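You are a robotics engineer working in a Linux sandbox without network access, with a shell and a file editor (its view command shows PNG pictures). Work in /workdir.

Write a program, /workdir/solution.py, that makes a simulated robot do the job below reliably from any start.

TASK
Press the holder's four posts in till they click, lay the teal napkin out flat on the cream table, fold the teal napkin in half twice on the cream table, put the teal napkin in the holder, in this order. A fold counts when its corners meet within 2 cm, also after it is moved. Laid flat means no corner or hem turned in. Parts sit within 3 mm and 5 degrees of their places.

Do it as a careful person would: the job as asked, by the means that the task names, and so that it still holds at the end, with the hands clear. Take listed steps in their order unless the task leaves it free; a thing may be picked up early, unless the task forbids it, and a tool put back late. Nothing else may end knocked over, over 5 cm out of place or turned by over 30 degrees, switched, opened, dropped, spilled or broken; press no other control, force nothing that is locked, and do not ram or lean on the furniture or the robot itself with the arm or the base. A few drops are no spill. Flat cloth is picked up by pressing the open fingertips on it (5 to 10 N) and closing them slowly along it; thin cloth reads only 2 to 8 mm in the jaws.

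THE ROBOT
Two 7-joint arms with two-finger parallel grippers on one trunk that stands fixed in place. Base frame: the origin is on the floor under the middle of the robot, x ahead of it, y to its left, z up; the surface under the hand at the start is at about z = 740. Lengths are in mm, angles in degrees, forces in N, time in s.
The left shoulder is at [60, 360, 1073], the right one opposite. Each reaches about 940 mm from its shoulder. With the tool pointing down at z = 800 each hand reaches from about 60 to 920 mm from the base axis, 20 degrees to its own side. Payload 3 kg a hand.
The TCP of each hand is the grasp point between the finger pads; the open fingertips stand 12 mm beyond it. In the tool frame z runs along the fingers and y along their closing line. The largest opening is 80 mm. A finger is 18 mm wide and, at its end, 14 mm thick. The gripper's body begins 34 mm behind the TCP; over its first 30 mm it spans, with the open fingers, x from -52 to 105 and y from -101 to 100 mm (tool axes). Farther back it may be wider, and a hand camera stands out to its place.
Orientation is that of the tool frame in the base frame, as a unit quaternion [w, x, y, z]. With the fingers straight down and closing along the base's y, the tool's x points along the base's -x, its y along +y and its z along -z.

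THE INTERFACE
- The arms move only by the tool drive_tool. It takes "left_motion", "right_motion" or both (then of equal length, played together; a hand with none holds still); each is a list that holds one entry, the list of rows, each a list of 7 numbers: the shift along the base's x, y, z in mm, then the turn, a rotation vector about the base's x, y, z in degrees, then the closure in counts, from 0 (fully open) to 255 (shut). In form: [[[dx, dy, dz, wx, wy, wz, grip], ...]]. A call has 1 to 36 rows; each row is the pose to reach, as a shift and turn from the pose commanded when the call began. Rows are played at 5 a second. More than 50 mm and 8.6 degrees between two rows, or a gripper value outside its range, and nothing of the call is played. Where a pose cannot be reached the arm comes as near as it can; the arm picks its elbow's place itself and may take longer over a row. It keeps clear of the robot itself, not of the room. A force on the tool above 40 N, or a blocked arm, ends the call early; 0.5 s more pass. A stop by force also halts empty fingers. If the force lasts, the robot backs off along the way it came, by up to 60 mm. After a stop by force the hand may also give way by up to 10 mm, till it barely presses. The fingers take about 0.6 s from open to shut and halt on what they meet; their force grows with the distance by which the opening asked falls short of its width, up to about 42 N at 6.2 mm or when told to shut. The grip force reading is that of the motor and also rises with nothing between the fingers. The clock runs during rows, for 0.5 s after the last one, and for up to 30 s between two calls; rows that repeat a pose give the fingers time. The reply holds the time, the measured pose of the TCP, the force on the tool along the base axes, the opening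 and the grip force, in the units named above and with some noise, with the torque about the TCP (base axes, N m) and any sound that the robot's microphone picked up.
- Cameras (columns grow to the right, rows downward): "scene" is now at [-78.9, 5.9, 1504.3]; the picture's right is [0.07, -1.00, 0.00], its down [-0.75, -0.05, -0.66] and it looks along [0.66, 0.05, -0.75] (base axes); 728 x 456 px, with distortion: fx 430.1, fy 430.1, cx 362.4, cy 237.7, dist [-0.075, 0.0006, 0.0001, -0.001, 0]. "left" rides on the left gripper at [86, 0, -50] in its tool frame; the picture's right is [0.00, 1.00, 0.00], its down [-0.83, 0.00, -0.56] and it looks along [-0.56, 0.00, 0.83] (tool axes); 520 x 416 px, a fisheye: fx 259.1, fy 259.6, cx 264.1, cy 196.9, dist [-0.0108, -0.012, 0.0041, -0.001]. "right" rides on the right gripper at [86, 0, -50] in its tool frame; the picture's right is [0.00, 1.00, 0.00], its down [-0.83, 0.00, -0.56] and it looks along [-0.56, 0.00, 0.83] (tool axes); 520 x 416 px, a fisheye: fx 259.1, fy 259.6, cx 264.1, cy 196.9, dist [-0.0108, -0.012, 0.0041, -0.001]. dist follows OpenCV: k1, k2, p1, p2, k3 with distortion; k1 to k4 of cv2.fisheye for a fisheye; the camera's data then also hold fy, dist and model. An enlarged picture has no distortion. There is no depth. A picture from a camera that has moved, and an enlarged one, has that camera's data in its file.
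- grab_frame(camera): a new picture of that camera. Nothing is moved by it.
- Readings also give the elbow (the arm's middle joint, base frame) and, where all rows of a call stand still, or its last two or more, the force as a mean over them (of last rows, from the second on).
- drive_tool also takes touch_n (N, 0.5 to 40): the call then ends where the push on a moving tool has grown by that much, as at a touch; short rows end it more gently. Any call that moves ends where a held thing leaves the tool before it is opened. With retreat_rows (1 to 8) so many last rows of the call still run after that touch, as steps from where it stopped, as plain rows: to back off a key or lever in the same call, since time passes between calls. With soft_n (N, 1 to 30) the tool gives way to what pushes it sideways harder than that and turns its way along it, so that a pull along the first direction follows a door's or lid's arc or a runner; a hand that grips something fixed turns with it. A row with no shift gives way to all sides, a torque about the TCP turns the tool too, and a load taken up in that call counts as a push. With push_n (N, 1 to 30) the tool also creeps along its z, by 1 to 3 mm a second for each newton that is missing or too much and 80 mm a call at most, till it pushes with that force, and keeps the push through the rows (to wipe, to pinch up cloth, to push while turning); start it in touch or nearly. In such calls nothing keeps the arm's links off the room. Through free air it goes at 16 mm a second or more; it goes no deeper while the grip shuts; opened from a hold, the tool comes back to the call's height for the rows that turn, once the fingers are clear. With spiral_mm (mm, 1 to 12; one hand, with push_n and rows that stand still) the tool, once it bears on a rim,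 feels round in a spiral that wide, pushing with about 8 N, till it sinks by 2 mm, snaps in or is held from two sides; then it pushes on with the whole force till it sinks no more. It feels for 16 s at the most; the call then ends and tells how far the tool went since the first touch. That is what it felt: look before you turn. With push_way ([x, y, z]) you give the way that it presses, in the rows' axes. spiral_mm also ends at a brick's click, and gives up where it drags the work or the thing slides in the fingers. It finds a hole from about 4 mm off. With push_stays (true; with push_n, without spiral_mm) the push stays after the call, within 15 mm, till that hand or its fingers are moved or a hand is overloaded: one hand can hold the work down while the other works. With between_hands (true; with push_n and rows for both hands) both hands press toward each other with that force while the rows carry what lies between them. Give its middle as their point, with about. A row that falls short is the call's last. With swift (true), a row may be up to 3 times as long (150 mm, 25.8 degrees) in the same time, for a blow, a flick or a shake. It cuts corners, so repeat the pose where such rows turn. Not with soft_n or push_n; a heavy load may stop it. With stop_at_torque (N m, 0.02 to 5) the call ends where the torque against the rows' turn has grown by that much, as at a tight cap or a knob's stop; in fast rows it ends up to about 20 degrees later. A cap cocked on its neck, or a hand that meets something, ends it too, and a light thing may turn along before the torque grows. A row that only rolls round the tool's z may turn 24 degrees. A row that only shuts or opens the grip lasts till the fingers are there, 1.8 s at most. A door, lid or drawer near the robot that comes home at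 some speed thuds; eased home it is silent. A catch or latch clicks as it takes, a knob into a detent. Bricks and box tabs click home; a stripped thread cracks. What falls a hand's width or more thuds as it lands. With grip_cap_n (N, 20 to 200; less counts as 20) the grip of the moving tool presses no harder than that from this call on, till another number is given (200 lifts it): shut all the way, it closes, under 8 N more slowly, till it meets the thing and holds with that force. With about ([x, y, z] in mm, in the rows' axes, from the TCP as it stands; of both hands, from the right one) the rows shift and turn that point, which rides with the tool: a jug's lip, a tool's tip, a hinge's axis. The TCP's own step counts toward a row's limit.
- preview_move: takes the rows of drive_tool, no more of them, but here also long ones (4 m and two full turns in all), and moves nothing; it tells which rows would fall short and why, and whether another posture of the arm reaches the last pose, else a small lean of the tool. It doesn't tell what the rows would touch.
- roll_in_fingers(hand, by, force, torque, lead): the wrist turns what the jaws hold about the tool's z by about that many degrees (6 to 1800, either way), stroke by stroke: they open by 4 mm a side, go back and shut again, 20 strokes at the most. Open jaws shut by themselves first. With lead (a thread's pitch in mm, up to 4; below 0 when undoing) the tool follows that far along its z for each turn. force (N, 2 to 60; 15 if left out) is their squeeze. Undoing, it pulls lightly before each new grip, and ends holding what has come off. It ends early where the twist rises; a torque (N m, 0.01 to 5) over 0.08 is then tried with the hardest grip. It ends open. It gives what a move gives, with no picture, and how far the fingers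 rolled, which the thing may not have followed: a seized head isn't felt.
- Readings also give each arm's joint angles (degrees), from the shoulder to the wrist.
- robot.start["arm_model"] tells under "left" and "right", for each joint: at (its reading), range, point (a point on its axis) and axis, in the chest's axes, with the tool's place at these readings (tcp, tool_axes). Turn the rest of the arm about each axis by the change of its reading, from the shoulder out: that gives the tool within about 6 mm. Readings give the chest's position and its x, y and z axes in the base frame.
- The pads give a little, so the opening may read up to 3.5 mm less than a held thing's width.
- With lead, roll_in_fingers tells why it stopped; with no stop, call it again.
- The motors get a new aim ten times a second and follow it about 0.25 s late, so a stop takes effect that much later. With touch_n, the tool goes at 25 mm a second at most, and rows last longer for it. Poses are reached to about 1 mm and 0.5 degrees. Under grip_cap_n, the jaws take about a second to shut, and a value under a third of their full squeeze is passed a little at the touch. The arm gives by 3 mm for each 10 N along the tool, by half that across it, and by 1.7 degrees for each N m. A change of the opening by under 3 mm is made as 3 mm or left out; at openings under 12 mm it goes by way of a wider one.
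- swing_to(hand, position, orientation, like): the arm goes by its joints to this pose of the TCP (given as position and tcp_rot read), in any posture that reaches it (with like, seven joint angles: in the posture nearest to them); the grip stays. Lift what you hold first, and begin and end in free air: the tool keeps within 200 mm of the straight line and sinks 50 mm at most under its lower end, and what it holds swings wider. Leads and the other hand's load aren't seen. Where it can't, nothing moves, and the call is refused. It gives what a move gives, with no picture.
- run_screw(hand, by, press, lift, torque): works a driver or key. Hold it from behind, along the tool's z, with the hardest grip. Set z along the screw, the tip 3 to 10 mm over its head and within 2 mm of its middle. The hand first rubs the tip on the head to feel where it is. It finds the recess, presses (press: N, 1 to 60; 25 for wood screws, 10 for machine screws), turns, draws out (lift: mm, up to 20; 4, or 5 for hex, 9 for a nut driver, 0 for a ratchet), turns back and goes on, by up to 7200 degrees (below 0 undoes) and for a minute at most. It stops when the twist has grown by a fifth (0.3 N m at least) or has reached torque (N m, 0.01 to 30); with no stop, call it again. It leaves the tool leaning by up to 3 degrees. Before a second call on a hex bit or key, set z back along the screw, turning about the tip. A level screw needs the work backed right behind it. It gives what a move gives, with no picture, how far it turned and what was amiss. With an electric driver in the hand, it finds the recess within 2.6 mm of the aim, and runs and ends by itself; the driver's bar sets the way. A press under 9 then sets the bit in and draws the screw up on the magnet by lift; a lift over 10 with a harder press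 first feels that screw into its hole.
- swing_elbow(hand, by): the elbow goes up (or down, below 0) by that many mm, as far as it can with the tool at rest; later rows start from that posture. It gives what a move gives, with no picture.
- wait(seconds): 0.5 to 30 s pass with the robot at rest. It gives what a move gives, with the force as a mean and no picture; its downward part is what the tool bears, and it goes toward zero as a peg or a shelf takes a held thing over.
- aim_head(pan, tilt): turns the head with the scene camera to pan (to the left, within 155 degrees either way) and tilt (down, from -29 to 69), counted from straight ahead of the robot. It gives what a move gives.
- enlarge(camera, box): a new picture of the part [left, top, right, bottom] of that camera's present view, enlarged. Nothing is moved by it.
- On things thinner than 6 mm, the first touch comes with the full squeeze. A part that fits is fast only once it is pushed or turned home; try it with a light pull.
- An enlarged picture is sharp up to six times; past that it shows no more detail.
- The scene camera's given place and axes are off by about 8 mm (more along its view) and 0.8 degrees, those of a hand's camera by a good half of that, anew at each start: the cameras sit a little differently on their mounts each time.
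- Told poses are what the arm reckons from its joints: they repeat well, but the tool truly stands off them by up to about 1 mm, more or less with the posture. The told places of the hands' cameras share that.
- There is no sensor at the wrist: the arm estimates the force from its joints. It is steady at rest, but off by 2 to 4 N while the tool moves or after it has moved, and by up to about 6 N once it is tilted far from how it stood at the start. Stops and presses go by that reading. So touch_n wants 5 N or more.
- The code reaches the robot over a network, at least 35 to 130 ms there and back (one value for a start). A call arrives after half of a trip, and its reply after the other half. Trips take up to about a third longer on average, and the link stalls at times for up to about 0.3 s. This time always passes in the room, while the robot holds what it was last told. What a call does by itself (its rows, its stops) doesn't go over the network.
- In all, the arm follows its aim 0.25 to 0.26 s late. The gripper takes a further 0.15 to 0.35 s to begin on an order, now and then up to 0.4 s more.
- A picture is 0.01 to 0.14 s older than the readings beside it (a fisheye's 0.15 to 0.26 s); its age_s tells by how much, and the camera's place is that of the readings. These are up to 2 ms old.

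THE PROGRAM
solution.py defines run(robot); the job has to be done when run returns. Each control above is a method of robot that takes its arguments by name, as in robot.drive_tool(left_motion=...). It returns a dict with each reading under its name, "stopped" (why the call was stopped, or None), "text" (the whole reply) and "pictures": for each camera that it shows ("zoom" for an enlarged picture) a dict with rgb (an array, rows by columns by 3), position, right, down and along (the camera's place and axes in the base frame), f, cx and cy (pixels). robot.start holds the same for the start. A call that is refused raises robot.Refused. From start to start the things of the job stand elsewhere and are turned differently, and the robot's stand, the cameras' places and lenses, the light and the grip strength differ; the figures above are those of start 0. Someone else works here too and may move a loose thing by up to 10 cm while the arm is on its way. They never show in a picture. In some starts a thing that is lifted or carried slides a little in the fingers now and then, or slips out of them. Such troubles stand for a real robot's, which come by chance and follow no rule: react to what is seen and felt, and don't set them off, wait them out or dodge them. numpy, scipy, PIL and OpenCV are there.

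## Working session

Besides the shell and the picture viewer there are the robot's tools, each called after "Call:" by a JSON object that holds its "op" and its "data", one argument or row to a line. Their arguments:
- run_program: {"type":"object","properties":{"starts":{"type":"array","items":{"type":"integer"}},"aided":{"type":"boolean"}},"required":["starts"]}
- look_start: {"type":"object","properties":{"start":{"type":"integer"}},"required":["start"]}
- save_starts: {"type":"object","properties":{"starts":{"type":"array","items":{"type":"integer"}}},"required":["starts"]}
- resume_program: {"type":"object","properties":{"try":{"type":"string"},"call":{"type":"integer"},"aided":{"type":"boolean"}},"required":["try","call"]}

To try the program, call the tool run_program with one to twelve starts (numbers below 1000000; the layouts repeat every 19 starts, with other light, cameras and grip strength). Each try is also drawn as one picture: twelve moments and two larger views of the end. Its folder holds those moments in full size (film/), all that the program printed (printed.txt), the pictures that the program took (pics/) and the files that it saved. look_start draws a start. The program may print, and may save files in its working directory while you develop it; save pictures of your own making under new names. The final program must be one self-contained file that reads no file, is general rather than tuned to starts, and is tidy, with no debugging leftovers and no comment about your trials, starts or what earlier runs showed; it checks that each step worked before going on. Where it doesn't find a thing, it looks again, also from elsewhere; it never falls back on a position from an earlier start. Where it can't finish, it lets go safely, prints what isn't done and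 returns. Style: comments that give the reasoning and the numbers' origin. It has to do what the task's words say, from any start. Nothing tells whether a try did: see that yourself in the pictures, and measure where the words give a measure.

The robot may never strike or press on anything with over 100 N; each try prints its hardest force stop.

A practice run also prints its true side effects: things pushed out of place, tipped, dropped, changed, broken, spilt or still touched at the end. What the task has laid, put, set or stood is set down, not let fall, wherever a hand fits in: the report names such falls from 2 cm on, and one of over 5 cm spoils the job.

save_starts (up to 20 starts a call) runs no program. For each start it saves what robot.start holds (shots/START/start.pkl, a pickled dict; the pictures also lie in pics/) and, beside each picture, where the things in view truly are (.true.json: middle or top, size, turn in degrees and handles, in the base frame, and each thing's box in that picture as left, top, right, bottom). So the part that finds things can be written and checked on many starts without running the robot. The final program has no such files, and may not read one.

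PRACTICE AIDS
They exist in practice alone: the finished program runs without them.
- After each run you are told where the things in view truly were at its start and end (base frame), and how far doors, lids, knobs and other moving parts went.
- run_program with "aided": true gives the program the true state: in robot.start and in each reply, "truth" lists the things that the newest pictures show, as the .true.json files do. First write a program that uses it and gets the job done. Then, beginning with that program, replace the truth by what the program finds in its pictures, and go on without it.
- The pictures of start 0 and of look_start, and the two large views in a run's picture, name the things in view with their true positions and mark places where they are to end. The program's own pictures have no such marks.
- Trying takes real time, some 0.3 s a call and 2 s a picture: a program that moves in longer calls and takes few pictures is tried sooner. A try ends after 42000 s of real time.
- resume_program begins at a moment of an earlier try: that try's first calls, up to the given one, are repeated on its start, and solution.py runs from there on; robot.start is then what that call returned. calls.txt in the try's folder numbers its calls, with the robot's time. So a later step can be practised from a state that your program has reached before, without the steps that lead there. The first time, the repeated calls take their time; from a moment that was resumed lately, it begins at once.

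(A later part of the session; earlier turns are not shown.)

View /workdir/v/a.png

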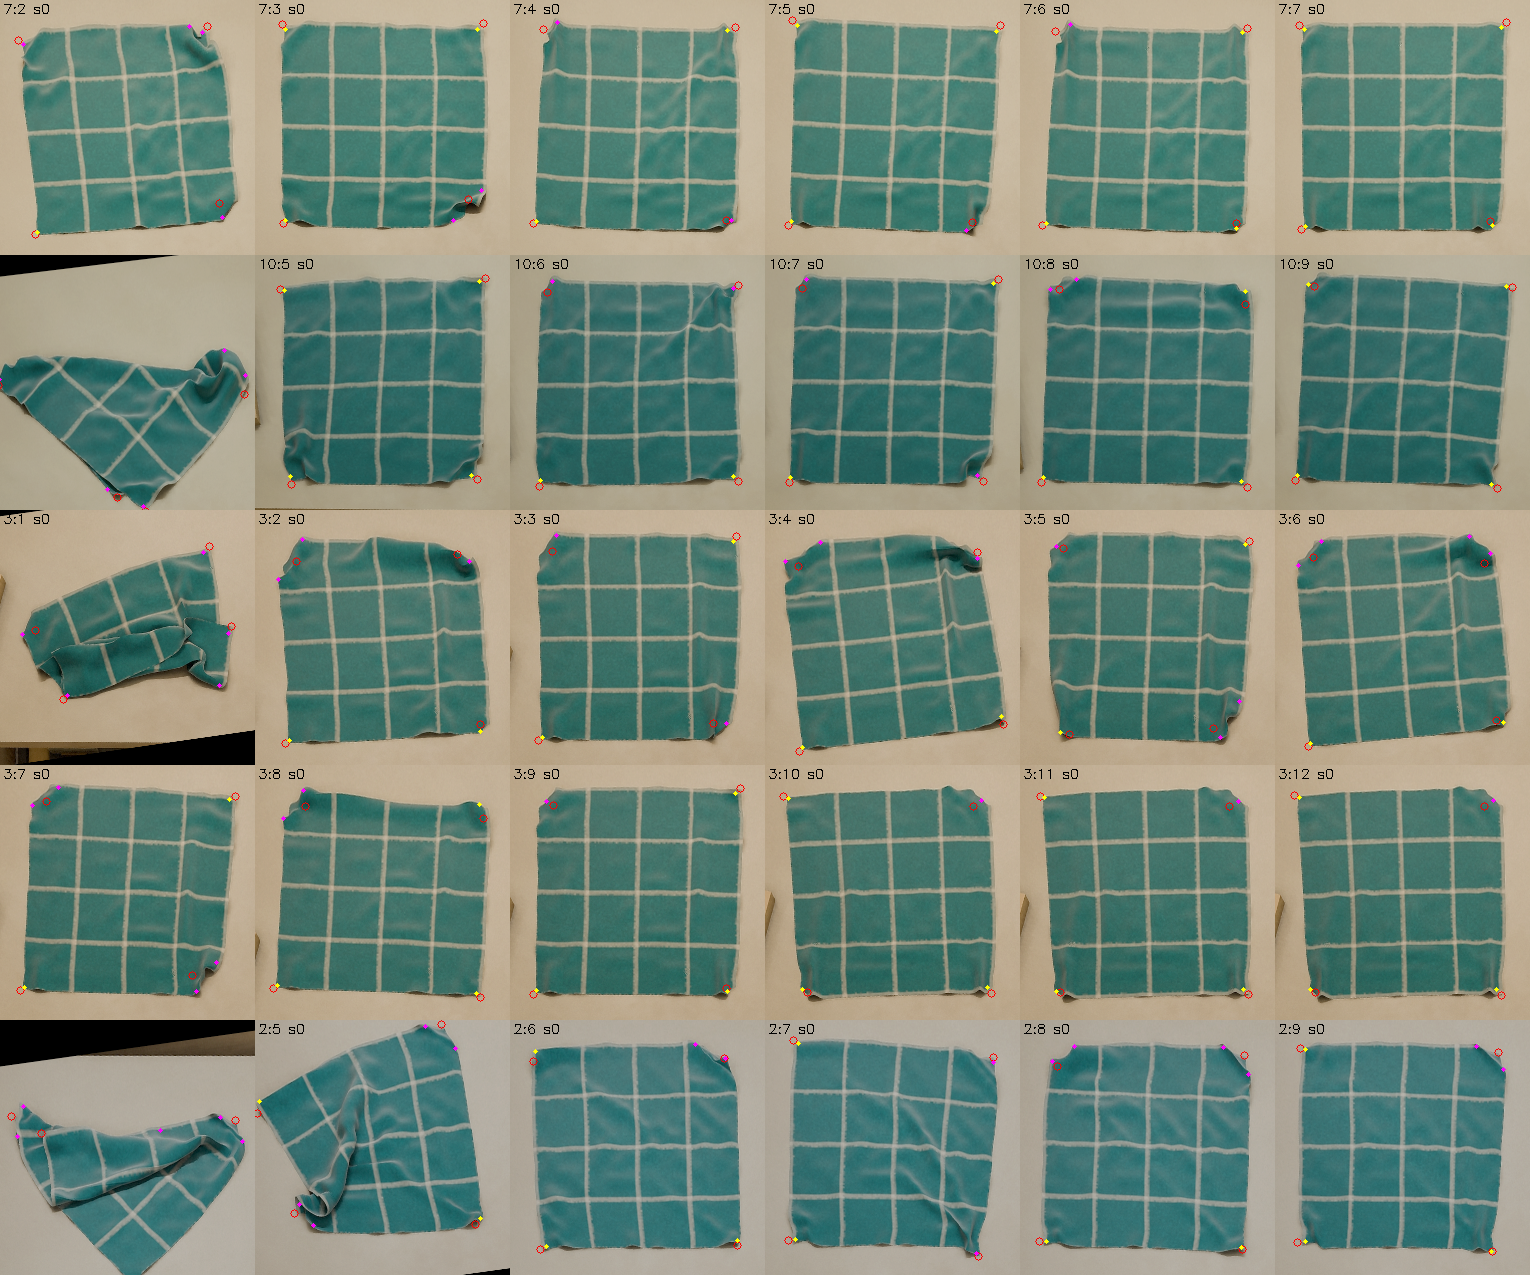

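```bash
cd /workdir && cat > /tmp/tuck.py <<'E'
import sys,pickle,cv2,numpy as np,glob,re
sys.path.insert(0,'/workdir/src')
from dev import load_mod
m=load_mod()
for run in sys.argv[1:]:
    D=[d for d in pickle.load(open(f'runs/{run}/seen.pkl','rb')) if d['camera']=='scene']
    blocks=open(f'runs/{run}/log.txt').read().split('\nSEE ')[1:]
    print('==',run)
    for i,(d,b) in enumerate(zip(D,blocks)):
        if d['tag']!='s0' or not d['truth']: continue
        v=m.View(d['picture'],d['mount']); o=m.Outline(v,d['cream'],d['table']); C=np.array(d['truth']['own_corners'])
        P=v.on_level(v.project(C),742)
        depth=[round(cv2.pointPolygonTest(o.points.astype(np.float32),tuple(map(float,p)),True)) for p in P]
        s=''
        mv=re.search(r' move (\w+) (-?1)',b)
        for l in re.findall(r'  pinch (.*) off',b):
            for x,y,z,yaw in re.findall(r'<\[\s*([-\d.]+)\s+([-\d.]+)\s+([-\d.]+)\s*\] yaw (-?\d+)',l):
                p=np.array([float(x),float(y)]); k=np.argmin(np.linalg.norm(C[:,:2]-p,axis=1)); r=m.dist(C[k,:2],p)
                t=min(o.tips,key=lambda t:m.dist(t.place,p))
                if r<60: s+=f" c{k} r{r:.0f} a{abs(m.wrap(float(yaw)+90-m.angle_of(t.out),180)):.0f}"
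        print(i,d['truth']['lies_open'],depth,mv and mv.group(1)[0]+mv.group(2)[0].replace('1','+'),s)
E
python /tmp/tuck.py 043_start{2,3,4,5,6,7,10}
```

```text
== 043_start2
0 0.19 [-23, -5, 32, -11] t+  c3 r57 a60 c1 r52 a0
1 0.34 [-11, -7, 10, -9] t+  c1 r38 a0
2 0.35 [-4, 15, 32, -13] t-  c3 r36 a0 c2 r45 a30
3 0.41 [17, -10, -2, -11] t+  c0 r24 a0 c1 r38 a0
4 0.5 [15, -10, -4, -17] t-  c3 r36 a41 c2 r31 a30
5 0.75 [-12, -17, -10, -12] t+  c0 r32 a0 c1 r43 a0
6 0.94 [-3, 1, -6, -12] h-  c3 r34 a53 c2 r27 a46
7 0.93 [-11, -8, -6, -12] t+  c0 r37 a0 c1 r34 a0 c0 r49 a0
8 0.93 [9, -10, -3, -13] h-  c3 r33 a48 c2 r31 a46
9 0.95 [-9, -10, -3, -13] h-  c3 r34 a49 c2 r29 a50
10 0.28 [24, -5, -1, 52] t-  c2 r19 a60 c1 r25 a0
11 0.87 [-7, -2, -7, 31] t+  c3 r24 a0 c0 r35 a0
12 0.93 [-9, 2, -6, 30] h-  c2 r27 a41 c1 r29 a45
== 043_start3
0 0.18 [-16, -5, 1, -11] t- 
1 0.49 [-13, -6, -8, 16] t+  c3 r12 a0 c0 r43 a0 c0 r55 a0
2 0.89 [3, 6, -8, 11] h-  c2 r29 a45 c1 r29 a48
3 0.95 [-11, 16, -9, 12] t+  c3 r12 a0 c0 r39 a0 c0 r51 a0
4 0.9 [-8, -15, -9, 15] h-  c2 r29 a42 c1 r34 a47
5 0.93 [-9, 21, 1, 10] t+  c3 r15 a0 c0 r39 a0 c0 r51 a0
6 0.93 [12, 6, -7, 8] h-  c2 r28 a44 c1 r15 a46
7 0.95 [-13, 14, -8, 10] t+  c3 r24 a0 c0 r39 a0
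8 0.89 [3, -11, -9, 16] h-  c2 r28 a45 c1 r35 a45
9 0.98 [-12, 5, -9, 12] h-  c1 r17 a45 c0 r27 a44
10 0.97 [-13, -1, -9, 17] h-  c1 r14 a48 c0 r34 a46
11 0.97 [-12, -1, -9, 17] h-  c1 r15 a48 c0 r35 a47
12 0.97 [-14, -1, -9, 18] h-  c1 r14 a47 c0 r37 a48
== 043_start4
0 0.19 [-6, -4, 32, -11] t+  c3 r59 a30 c1 r36 a30
1 0.45 [-12, -6, 6, -11] t-  c3 r38 a0 c0 r43 a0 c0 r55 a0
2 0.92 [-13, -9, -10, -12] h+  c2 r31 a44 c1 r34 a50
3 0.96 [-12, -9, -5, -12] h-  c3 r33 a45 c0 r36 a44
4 0.98 [-13, -8, -7, -12] None 
== 043_start5
0 0.18 [-16, -7, 24, -10] t-  c3 r38 a0 c1 r45 a53
1 0.4 [-10, -7, 6, -12] t+  c0 r41 a0 c1 r38 a0 c0 r53 a0
2 0.76 [17, 7, -3, -17] h-  c3 r35 a46 c2 r29 a41
3 0.95 [-12, -11, -5, -15] h+  c0 r35 a49 c1 r31 a44
4 0.97 [-16, -10, -6, -12] h-  c3 r34 a43 c2 r29 a46
5 0.98 [-15, -10, -5, -8] h+  c0 r38 a46 c1 r34 a48
6 0.98 [-16, -11, -5, -9] h-  c3 r31 a43 c2 r28 a44
7 0.98 [-15, -10, -6, -8] h+  c0 r38 a47 c1 r33 a48
8 0.99 [-16, -11, -5, -11] h-  c3 r32 a43 c2 r30 a45
9 0.99 [-16, -10, -6, -7] h+  c0 r39 a46 c1 r34 a47
10 0.99 [-16, -11, -5, -10] h-  c3 r31 a44 c2 r29 a43
11 0.98 [-15, -10, -6, -6] h+  c0 r38 a47 c1 r33 a48
12 0.99 [-16, -11, -6, -10] h-  c3 r31 a43 c2 r30 a46
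== 043_start6
0 0.18 [-15, -5, 51, -10] t- 
1 0.45 [7, -7, -7, -11] t+  c3 r38 a0 c0 r22 a30
2 0.65 [30, 31, -7, -12] t-  c2 r33 a0 c1 r20 a0 c2 r45 a0
3 0.82 [15, -9, -7, -11] h+  c3 r30 a49 c0 r19 a59
4 0.91 [-8, -10, -8, -11] t-  c2 r35 a0 c1 r45 a0
5 0.95 [-5, -10, -6, -10] h+  c3 r30 a51 c0 r32 a46
6 0.95 [0, -11, -7, -12] h-  c2 r29 a51 c1 r36 a44
7 0.99 [-10, -10, -7, -11] None 
== 043_start7
0 0.18 [-16, -4, 59, -12] t-  c3 r41 a0 c1 r47 a48
1 0.45 [-15, 55, 30, -12] t+  c3 r38 a0 c0 r40 a0 c0 r51 a0
2 0.92 [-14, 19, -6, -12] t-  c2 r33 a0 c1 r12 a0
3 0.95 [-14, 5, -7, -10] h+  c3 r30 a46 c0 r35 a50
4 0.95 [-12, 5, -7, -13] h-  c2 r29 a43 c1 r16 a41
5 0.97 [-13, 5, -8, -11] h+  c3 r30 a45 c0 r36 a44
6 0.97 [-13, 7, -7, -12] h-  c2 r30 a44 c1 r26 a46
7 0.99 [-13, 7, -8, -11] None 
== 043_start10
0 0.18 [-18, -6, 21, -3] t-  c3 r22 a60 c1 r48 a73
1 0.48 [-9, 6, -2, -3] t+  c2 r38 a0 c0 r41 a0 c0 r53 a0
2 0.47 [15, -14, -1, -1] t-  c3 r24 a0 c0 r16 a0
3 0.49 [-8, -14, -4, -7] t+  c2 r25 a0 c0 r29 a0
4 0.46 [-10, -10, -3, -9] t-  c2 r30 a0 c1 r33 a0
5 0.92 [-13, -12, -11, -7] h+  c3 r30 a47 c0 r38 a46
6 0.95 [-11, -12, -11, 6] h-  c2 r28 a45 c1 r34 a43
7 0.97 [-11, -15, -9, 6] t+  c3 r22 a0 c0 r38 a0
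8 0.96 [6, -14, -10, 2] h-  c2 r28 a44 c1 r35 a44
9 0.97 [-11, -13, -9, 8] None 
```

```bash
cd /workdir && awk '$2>798 && $2<808' runs/043_start7/calls.txt; awk '$2>716 && $2<726' runs/043_start3/calls.txt; grep -n "^SEE" runs/043_start3/log.txt | sed -n 10p | cut -c1-170
cat > src/z16.py <<'E'
def peek(room,tag,c,hand=None):
    rig=room.rig; v=room.look('scene'); z=rig.enlarge(v,[at(c+d,TABLE_Z+h) for d in rectangle(170,170) for h in (0,50)])
    C=corners(rig); log(tag,None if C is None else C[1],told(rig))
def run(robot):
    room=Room(robot); restore(room); rig=room.rig; n=Napkin(room); H=n.hands
    o=n.see('s0'); C=corners(rig)[:,:2]
    u,w=unit(C[3]-C[0]),unit(C[3]-C[2]); K=C[0]+C[2]-C[3]; out=unit(K-C[3]); log('ideal',K,'is',C[1],'out',out)
    for name,place,angle,tilt,drag in (('diag',K-75*out,angle_of(out),0,40),('diag tilt',K-75*out,angle_of(out),25,40),('hem',K+np.array([8,70.]),0,0,40)):
        pinches={'right':Pinch(place,angle)}
        poses=H.plan(pinches,lambda hold:[hold.poses(hold.middle,800,hold.angle)])
        H.hover(pinches,poses); log(name,H.pinch(poses)); peek(room,' 15 up',K)
        H.shift(25*UP,speed=60); peek(room,' 40 up',K); rig.wait(15); peek(room,' waited',K)
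        p=rig.pose('right'); lean=tilt*out
        rig.go({'right':Pose(p.p+at(drag/2*out,0),p.yaw,lean)},speed=60); peek(room,' tilted',K)
        rig.go({'right':Pose(at(p.p[:2]-drag/2*out,TABLE_Z+dip(tilt)+4),p.yaw,lean)},speed=40); peek(room,' down',K)
        H.let_go(); o=n.see('after')
        C=corners(rig)[:,:2]; K=C[0]+C[2]-C[3]; log('ideal',K,'is',C[1])
        if dist(K,C[1])<14: break
E
python src/build.py z16.py state=043_start7
```

```text
503 799.4 s drive_tool
504 801.3 s swing_to
505 803.4 s swing_to
506 803.4 s grab_frame
507 803.6 s enlarge
508 803.7 s preview_move
509 807.1 s drive_tool
420 716.4 s drive_tool
421 717.8 s drive_tool
422 719.4 s drive_tool
423 721.4 s swing_to
424 723.3 s swing_to
425 723.4 s grab_frame
426 723.6 s enlarge
427 723.8 s preview_move
144:SEE s0 [577. 121.  -1.] 366 363 fill 0.962 area 128 C 3 | open 0.98 top 752 hems 347 348 342 336 diag 515 453 z [752 741 741 741] t 723
2041 lines
```

Call:
{"op": "resume_program", "data": {
  "try": "043_start7",
  "call": 505,
  "aided": true
}}

```text
start 7: the program ran to its end; ended at 946 s after 83 calls; force stops 0; side effects: none; picture: runs/044_start7/film.png
truly, at the start (base frame, mm): napkin holder middle [490.0, -12.0, 749.0], turned 87.0 degrees; beech post middle [468.0, 519.0, 778.0], turned -102.0 degrees; beech post middle [517.0, 509.0, 778.0], turned -102.0 degrees; beech post middle [566.0, 498.0, 778.0], turned -102.0 degrees; beech post middle [614.0, 488.0, 778.0], turned -102.0 degrees; teal napkin middle [484.0, 291.0, 764.0], its own corners [[411.0, 277.0, 741.0], [541.0, 198.0, 746.0], [450.0, 296.0, 812.0], [418.0, 423.0, 741.0]], 18% lying open; cream table top [570.0, 120.0, 740.0], turned -90.0 degrees; holder top [490.0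, -12.0, 758.0], turned 87.0 degrees; drilled block middle [541.0, 504.0, 749.0], turned -102.0 degrees
truly, at the end (base frame, mm): napkin holder middle [485.0, -235.0, 749.0], turned 88.0 degrees; beech post middle [363.0, -230.0, 779.0], turned -92.0 degrees; beech post middle [490.0, -113.0, 779.0], turned -68.0 degrees; beech post middle [480.0, -357.0, 779.0], turned -127.0 degrees; beech post middle [607.0, -240.0, 779.0], turned -89.0 degrees; teal napkin middle [529.0, 127.0, 744.0], its own corners [[702.0, -61.0, 743.0], [431.0, 81.0, 756.0], [329.0, 279.0, 741.0], [696.0, 306.0, 742.0]], 82% lying open; cream table top [570.0, 120.0, 740.0], turned -90.0 degrees; holder top [485.0, -235.0, 758.0], turned 88.0 degrees; drink can ring pull middle [503.0, -523.0, 1024.0], turned to -0.0 degrees (shut 0.0, open 100.0); drink can middle [498.0, -520.0, 968.0], turned -120.0 degrees
truly, parts that move: drink can ring pull turns from 0 (shut) to 100 (open) degrees: -0 at the start, -0 to -0 on the way, -0 at the end
```

```bash
cd /workdir; src/lg.sh runs/044_start7 1,60 190; ls runs/044_start7/pics | wc -l; python src/sheet.py 044_start7 6 250 zoom 2>&1 | tail -1
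```

```text
SEE s0 [576. 179. 0.] 366 363 fill 0.965 area 128 C 4 | open 0.99 top 752 hems 356 340 366 373 diag 523 491 z [743 741 741 742] t 803
ideal [397. -13.] is [408. 20.] out [-0.7 -0.7]
 pinch <[448.9 41.1 752. ] yaw 46> off [0.7 0. 1.5] F [9.1] w [1.6] t 819
diag True
 15 up [436. 4. 743.] | open 0.94 top 763 hems 313 351 368 373 diag 518 472 z [742 743 741 742]
 40 up [437. 3. 768.] | open 0.93 top 789 hems 308 351 369 374 diag 518 470 z [742 768 741 742]
 waited [437. 3. 768.] | open 0.93 top 789 hems 308 351 369 374 diag 518 470 z [742 768 741 742]
 tilted [422. -12. 768.] | open 0.92 top 789 hems 308 351 368 373 diag 516 470 z [743 768 741 742]
 down [460. 15. 750.] | open 0.91 top 763 hems 273 332 368 373 diag 516 424 z [743 750 741 742]
SEE after [549. 158. -2.] 366 361 fill 0.916 area 121 C 3 | open 0.92 top 762 hems 290 334 368 373 diag 517 441 z [743 741 741 742] t 854
ideal [361. -39.] is [442. 8.]
 pinch <[448.9 41.1 752. ] yaw 46> off [0.3 0.7 1.8] F [8.9] w [2.3] t 866.4
diag tilt True
 15 up [416. 25. 769.] | open 0.88 top 783 hems 316 300 369 374 diag 508 443 z [742 769 741 742]
 40 up [417. 27. 793.] | open 0.87 top 807 hems 315 302 368 374 diag 508 441 z [742 793 741 742]
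 waited [417. 27. 792.] | open 0.87 top 807 hems 315 301 368 374 diag 508 441 z [742 792 741 742]
 tilted [406. 17. 805.] | open 0.87 top 817 hems 312 308 368 373 diag 511 436 z [742 805 741 742]
 down [433. 46. 772.] | open 0.85 top 783 hems 291 281 368 373 diag 511 393 z [742 772 741 742]
SEE after [528. 139. -3.] 366 362 fill 0.847 area 112 C 3 | open 0.87 top 776 hems 308 255 368 373 diag 511 385 z [742 758 741 742] t 901
ideal [334. -60.] is [423. 69.]
 pinch <[405. 57. 752.] yaw 0> off [0.9 1.3 1.1] F [9.2] w [3.1] t 917.8
hem True
 15 up [419. 59. 772.] | open 0.86 top 794 hems 310 254 369 373 diag 508 390 z [742 772 741 742]
 40 up [419. 59. 797.] | open 0.85 top 818 hems 314 255 369 373 diag 507 392 z [742 797 741 743]
 waited [419. 59. 797.] | open 0.85 top 818 hems 314 255 369 373 diag 507 392 z [742 797 741 743]
 tilted [408. 44. 794.] | open 0.84 top 817 hems 316 253 367 367 diag 504 393 z [743 794 741 743]
 down [433. 74. 763.] | open 0.81 top 787 hems 302 231 368 367 diag 505 351 z [743 763 741 742]
SEE after [522. 117. 3.] 365 355 fill 0.807 area 104 C 3 | open 0.82 top 778 hems 306 223 368 367 diag 505 348 z [743 756 741 742] t 946
ideal [335. -88.] is [431. 81.]
76
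19 pictures
```

View /workdir/v/a.png

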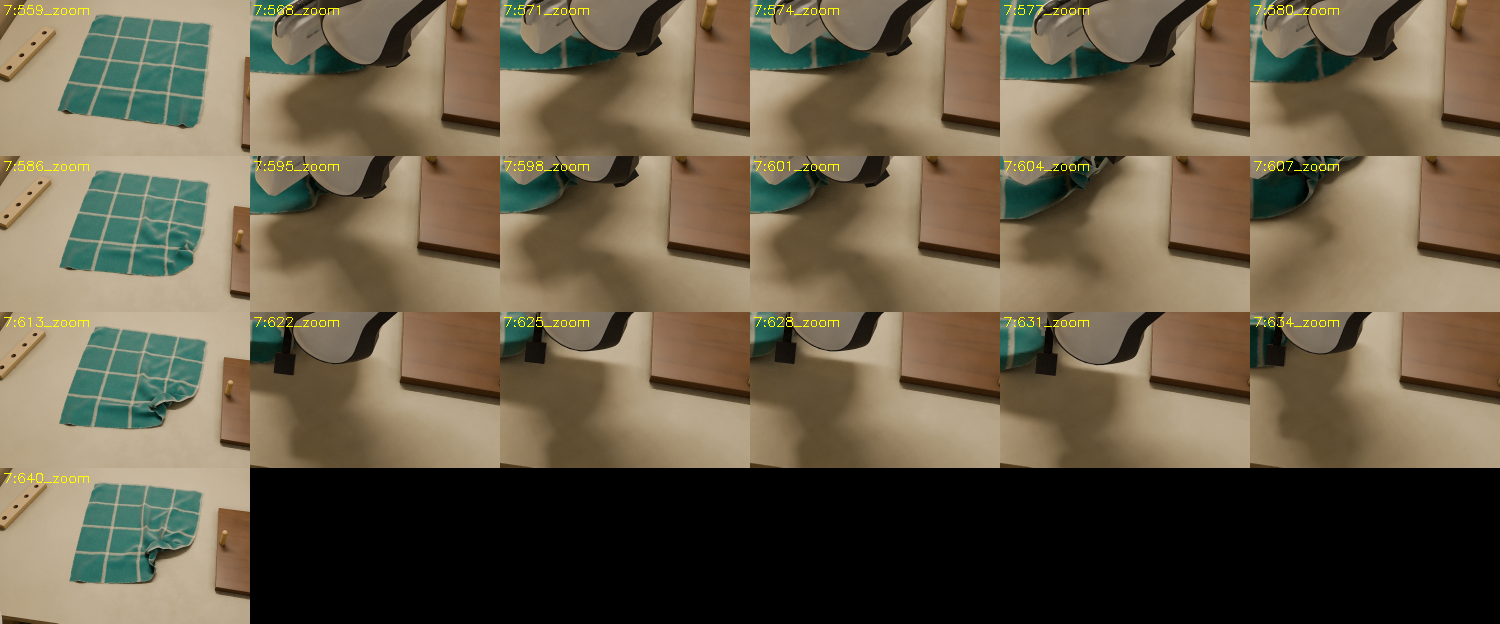

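```bash
cd /workdir && cat > src/z16.py <<'E'
def peek(room,tag,k):
    rig=room.rig; room.park(); v=room.look('scene'); C=corners(rig); c=C[k]
    z=rig.enlarge(v,[at(c[:2]+d,c[2]+h) for d in rectangle(130,130) for h in (0,30)]); log(tag,C[k],told(rig))
def brush(n,a,b,push=5):
    H,rig=n.hands,n.rig
    for hand in HANDS:
        pinches={hand:Pinch(a,angle_of(b-a),0.0,slack=90)}
        poses=H.plan(pinches,lambda hold:[hold.poses(b,760,hold.angle)])
        if poses: break
    H.hover(pinches,poses); rig.go({h:p.moved(30*UP) for h,p in poses.items()},speed=150); rig.go({h:p.moved(10*UP) for h,p in poses.items()},speed=40)
    return hand,poses[hand]
def run(robot):
    room=Room(robot); restore(room); rig=room.rig; n=Napkin(room); H=n.hands
    o=n.see('s0'); peek(room,'tuck',1)
    far=sorted((t for t in o.tips if t.place[0]>650 and t.true),key=lambda t:-t.place[1])
    hang=H.draw_taut
    def look_hang(*a):
        hang(*a); v=room.look('scene'); C=corners(rig); rig.enlarge(v,[C[1]+d for d in ((0,-70,-40),(0,70,90))]); log('hanging',C,told(rig))
    H.draw_taut=look_hang
    n.spread(o,n.hem_pinches(far[0],far[1],np.array([-1.,0])),0,-1)
    o=n.see('flipped')
    for k in (1,0,3): peek(room,'flipped',k)
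    C=corners(rig)[:,:2]; out=unit(C[1]-C[3]); K=C[1]
    hand,pose=brush(n,K-45*out,K+45*out)
    rig.go({hand:pose.moved(4.5*UP)},speed=30); log('at',rig.pose(hand),rig.force(hand))
    rig.go({hand:pose.moved(at(55*out,4.5))},speed=40); log('brushed',rig.pose(hand),rig.force(hand))
    H.shift(40*UP,speed=80); o=n.see('brushed'); peek(room,'brushed',1)
    C=corners(rig)[:,:2]; K=C[1]
    hand,pose=brush(n,K-14*out,K+45*out); H.press(10,[hand]); rig.wait(3); H.shift(40*UP,speed=80); o=n.see('pressed'); peek(room,'pressed',1)
E
python src/build.py z16.py state=043_start7
```

```text
2052 lines
```

Call:
{"op": "resume_program", "data": {
  "try": "043_start7",
  "call": 505,
  "aided": true
}}

```text
start 7: the program ran to its end; ended at 838 s after 38 calls; force stops 0; side effects: none; picture: runs/045_start7/film.png
truly, at the start (base frame, mm): napkin holder middle [490.0, -12.0, 749.0], turned 87.0 degrees; beech post middle [468.0, 519.0, 778.0], turned -102.0 degrees; beech post middle [517.0, 509.0, 778.0], turned -102.0 degrees; beech post middle [566.0, 498.0, 778.0], turned -102.0 degrees; beech post middle [614.0, 488.0, 778.0], turned -102.0 degrees; teal napkin middle [484.0, 291.0, 764.0], its own corners [[411.0, 277.0, 741.0], [541.0, 198.0, 746.0], [450.0, 296.0, 812.0], [418.0, 423.0, 741.0]], 18% lying open; cream table top [570.0, 120.0, 740.0], turned -90.0 degrees; holder top [490.0, -12.0, 758.0], turned 87.0 degrees; drilled block middle [541.0, 504.0, 749.0], turned -102.0 degrees
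truly, at the end (base frame, mm): napkin holder middle [485.0, -235.0, 749.0], turned 88.0 degrees; beech post middle [363.0, -230.0, 779.0], turned -92.0 degrees; beech post middle [490.0, -113.0, 779.0], turned -68.0 degrees; beech post middle [480.0, -357.0, 779.0], turned -127.0 degrees; beech post middle [607.0, -240.0, 779.0], turned -89.0 degrees; teal napkin middle [579.0, 179.0, 741.0], its own corners [[763.0, -9.0, 743.0], [408.0, 11.0, 741.0], [393.0, 360.0, 741.0], [759.0, 364.0, 742.0]], 99% lying open; cream table top [570.0, 120.0, 740.0], turned -90.0 degrees; holder top [485.0, -235.0, 758.0], turned 88.0 degrees; drink can ring pull middle [503.0, -523.0, 1024.0], turned to -0.0 degrees (shut 0.0, open 100.0); drink can middle [498.0, -520.0, 968.0], turned -120.0 degrees
truly, parts that move: drink can ring pull turns from 0 (shut) to 100 (open) degrees: -0 at the start, -0 to -0 on the way, -0 at the end
```

```bash
cd /workdir; src/lg.sh runs/045_start7 1,60 190; python src/sheet.py 045_start7 4 380 zoom 2>&1 | tail -1
```

```text
SEE s0 [576. 179. 0.] 366 362 fill 0.967 area 128 C 4 | open 0.99 top 752 hems 356 340 366 373 diag 523 491 z [743 741 741 742] t 803
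tuck [408. 20. 741.] | open 0.99 top 752 hems 356 340 366 373 diag 523 491 z [743 741 741 742]
SEE flipped [576. 179. 0.] 366 363 fill 0.965 area 128 C 4 | open 0.99 top 752 hems 356 340 366 373 diag 523 491 z [743 741 741 742] t 803
flipped [408. 20. 741.] | open 0.99 top 752 hems 356 340 366 373 diag 523 491 z [743 741 741 742]
flipped [763. -9. 743.] | open 0.99 top 752 hems 356 340 366 373 diag 523 491 z [743 741 741 742]
flipped [759. 364. 742.] | open 0.99 top 752 hems 356 340 366 373 diag 523 491 z [743 741 741 742]
at <[440.5 50.9 756.3] yaw 44> [-0.4 -0.9 1.3]
brushed <[400.8 13.7 756.7] yaw 44> [ 0.1 -0.2 1. ]
SEE brushed [576. 179. 0.] 367 362 fill 0.966 area 129 C 4 | open 0.99 top 751 hems 356 348 366 373 diag 523 497 z [743 741 741 742] t 820
brushed [408. 12. 741.] | open 0.99 top 751 hems 356 348 366 373 diag 523 497 z [743 741 741 742]
SEE pressed [576. 179. 0.] 367 363 fill 0.967 area 129 C 4 | open 0.99 top 751 hems 356 349 366 373 diag 523 498 z [743 741 741 742] t 838
pressed [408. 11. 741.] | open 0.99 top 751 hems 356 349 366 373 diag 523 498 z [743 741 741 742]
10 pictures
```

View /workdir/v/a.png

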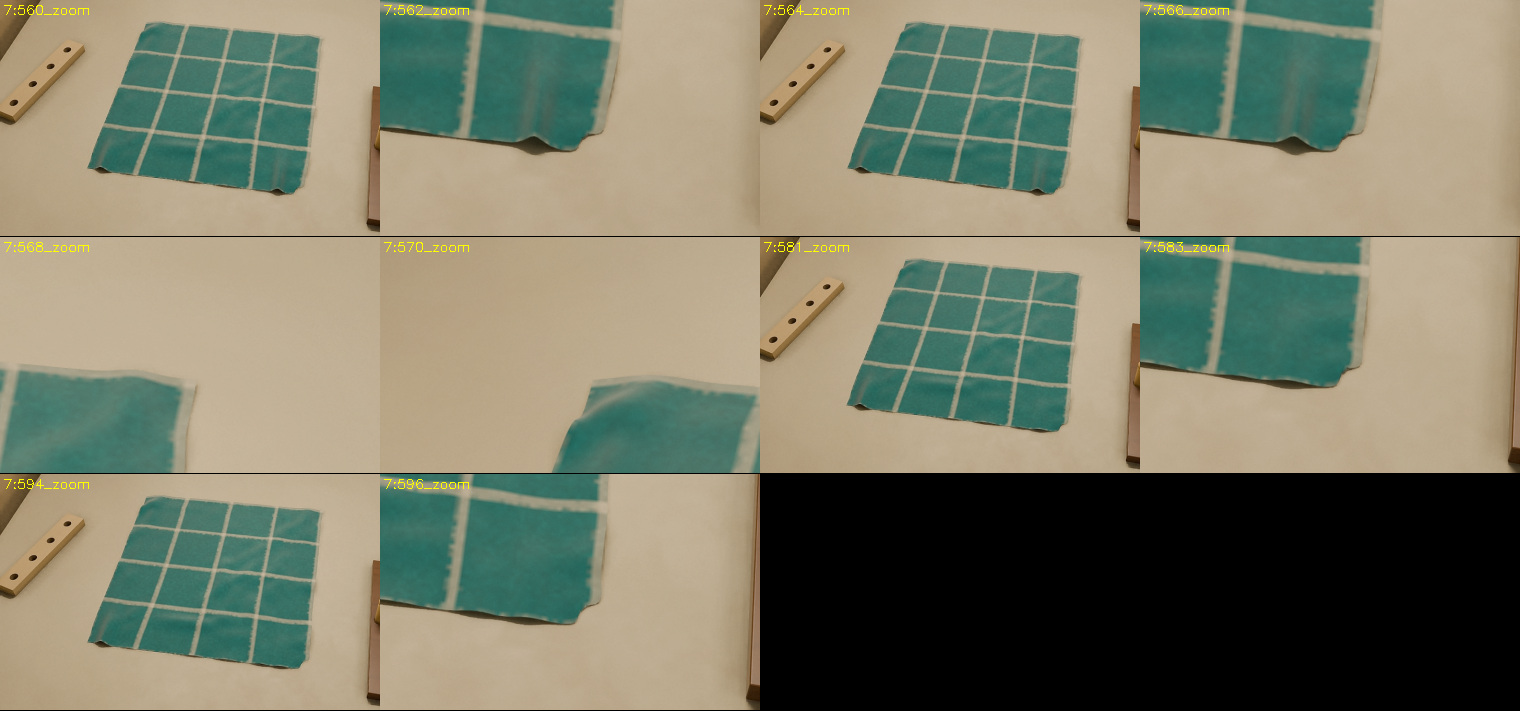

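```bash
cd /workdir && sed -i 's/n=Napkin(room); H=n.hands/n=Napkin(room); H=n.hands; n.lane=186/' src/z16.py && python src/build.py z16.py state=043_start7
```

```text
2052 lines
```

Call:
{"op": "resume_program", "data": {
  "try": "043_start7",
  "call": 505,
  "aided": true
}}

```text
start 7: the program ran to its end; ended at 873 s after 59 calls; force stops 0; side effects: none; picture: runs/046_start7/film.png
truly, at the start (base frame, mm): napkin holder middle [490.0, -12.0, 749.0], turned 87.0 degrees; beech post middle [468.0, 519.0, 778.0], turned -102.0 degrees; beech post middle [517.0, 509.0, 778.0], turned -102.0 degrees; beech post middle [566.0, 498.0, 778.0], turned -102.0 degrees; beech post middle [614.0, 488.0, 778.0], turned -102.0 degrees; teal napkin middle [484.0, 291.0, 764.0], its own corners [[411.0, 277.0, 741.0], [541.0, 198.0, 746.0], [450.0, 296.0, 812.0], [418.0, 423.0, 741.0]], 18% lying open; cream table top [570.0, 120.0, 740.0], turned -90.0 degrees; holder top [490.0, -12.0, 758.0], turned 87.0 degrees; drilled block middle [541.0, 504.0, 749.0], turned -102.0 degrees
truly, at the end (base frame, mm): napkin holder middle [485.0, -235.0, 749.0], turned 88.0 degrees; beech post middle [363.0, -230.0, 779.0], turned -92.0 degrees; beech post middle [490.0, -113.0, 779.0], turned -68.0 degrees; beech post middle [480.0, -357.0, 779.0], turned -127.0 degrees; beech post middle [607.0, -240.0, 779.0], turned -89.0 degrees; teal napkin middle [514.0, 197.0, 742.0], its own corners [[411.0, 22.0, 744.0], [687.0, 20.0, 752.0], [686.0, 391.0, 741.0], [408.0, 353.0, 748.0]], 83% lying open; cream table top [570.0, 120.0, 740.0], turned -90.0 degrees; holder top [485.0, -235.0, 758.0], turned 88.0 degrees; drink can ring pull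 middle [503.0, -523.0, 1024.0], turned to -0.0 degrees (shut 0.0, open 100.0); drink can middle [498.0, -520.0, 968.0], turned -120.0 degrees
truly, parts that move: drink can ring pull turns from 0 (shut) to 100 (open) degrees: -0 at the start, -0 to -0 on the way, -0 at the end
```

```bash
cd /workdir; src/lg.sh runs/046_start7 1,60 190; python src/sheet.py 046_start7 4 380 zoom 2>&1 | tail -1
```

```text
SEE s0 [576. 179. 0.] 366 362 fill 0.967 area 128 C 4 | open 0.99 top 752 hems 356 340 366 373 diag 523 491 z [743 741 741 742] t 803
tuck [408. 20. 741.] | open 0.99 top 752 hems 356 340 366 373 diag 523 491 z [743 741 741 742]
 move hem -1 {'left': ([747, 331]), 'right': ([751, 26])}
 shift left [1.5 3. ] 0.96
 shift right [1.5 1.5] 0.98
 pinch <[748.8 334.2 752. ] yaw 0> <[752.8 28.1 753.6] yaw 0 lean [12. 0.]> off [ 1. -0.3 1.6] [0.5 0.1 1.7] F [7.6 7.3] w [2.2, 2] t 818.2
 taut 263 280 [-1.2 4.4] [1.3 1.8]
hanging [[ 867. 37. 1095.]
 [ 835. 40. 766.]
 [ 818. 362. 753.]
 [ 864. 335. 1098.]] | open 0.16 top 1120 hems 330 323 349 298 diag 474 445 z [1095 766 753 1098]
 hang 280 [2.2, 2] | open 0.16 top 1120 hems 330 323 349 298 diag 474 445 z [1095 766 753 1098]
SEE flipped [531. 202. -90.] 363 322 fill 0.917 area 107 C 2 | open 0.83 top 765 hems 270 364 281 331 diag 460 425 z [744 752 741 748] t 839
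flipped [681. 27. 752.] | open 0.83 top 765 hems 270 364 281 331 diag 460 425 z [744 752 741 748]
flipped [411. 22. 744.] | open 0.83 top 765 hems 270 364 281 331 diag 460 425 z [744 752 741 748]
flipped [408. 353. 748.] | open 0.83 top 765 hems 270 364 281 331 diag 460 425 z [744 752 741 748]
at <[652.4 61.7 756.8] yaw -50> [-0.1 -0.2 0.7]
brushed <[687.1 19.1 757.1] yaw -50> [0.2 0.2 1.5]
SEE brushed [531. 202. -90.] 363 322 fill 0.917 area 107 C 2 | open 0.83 top 765 hems 276 372 281 331 diag 460 435 z [744 751 741 748] t 854
brushed [687. 19. 751.] | open 0.83 top 765 hems 276 372 281 331 diag 460 435 z [744 751 741 748]
SEE pressed [531. 202. -90.] 363 322 fill 0.916 area 107 C 2 | open 0.83 top 765 hems 276 371 281 331 diag 460 434 z [744 752 741 748] t 872
pressed [687. 20. 752.] | open 0.83 top 765 hems 276 371 281 331 diag 460 434 z [744 752 741 748]
11 pictures
```

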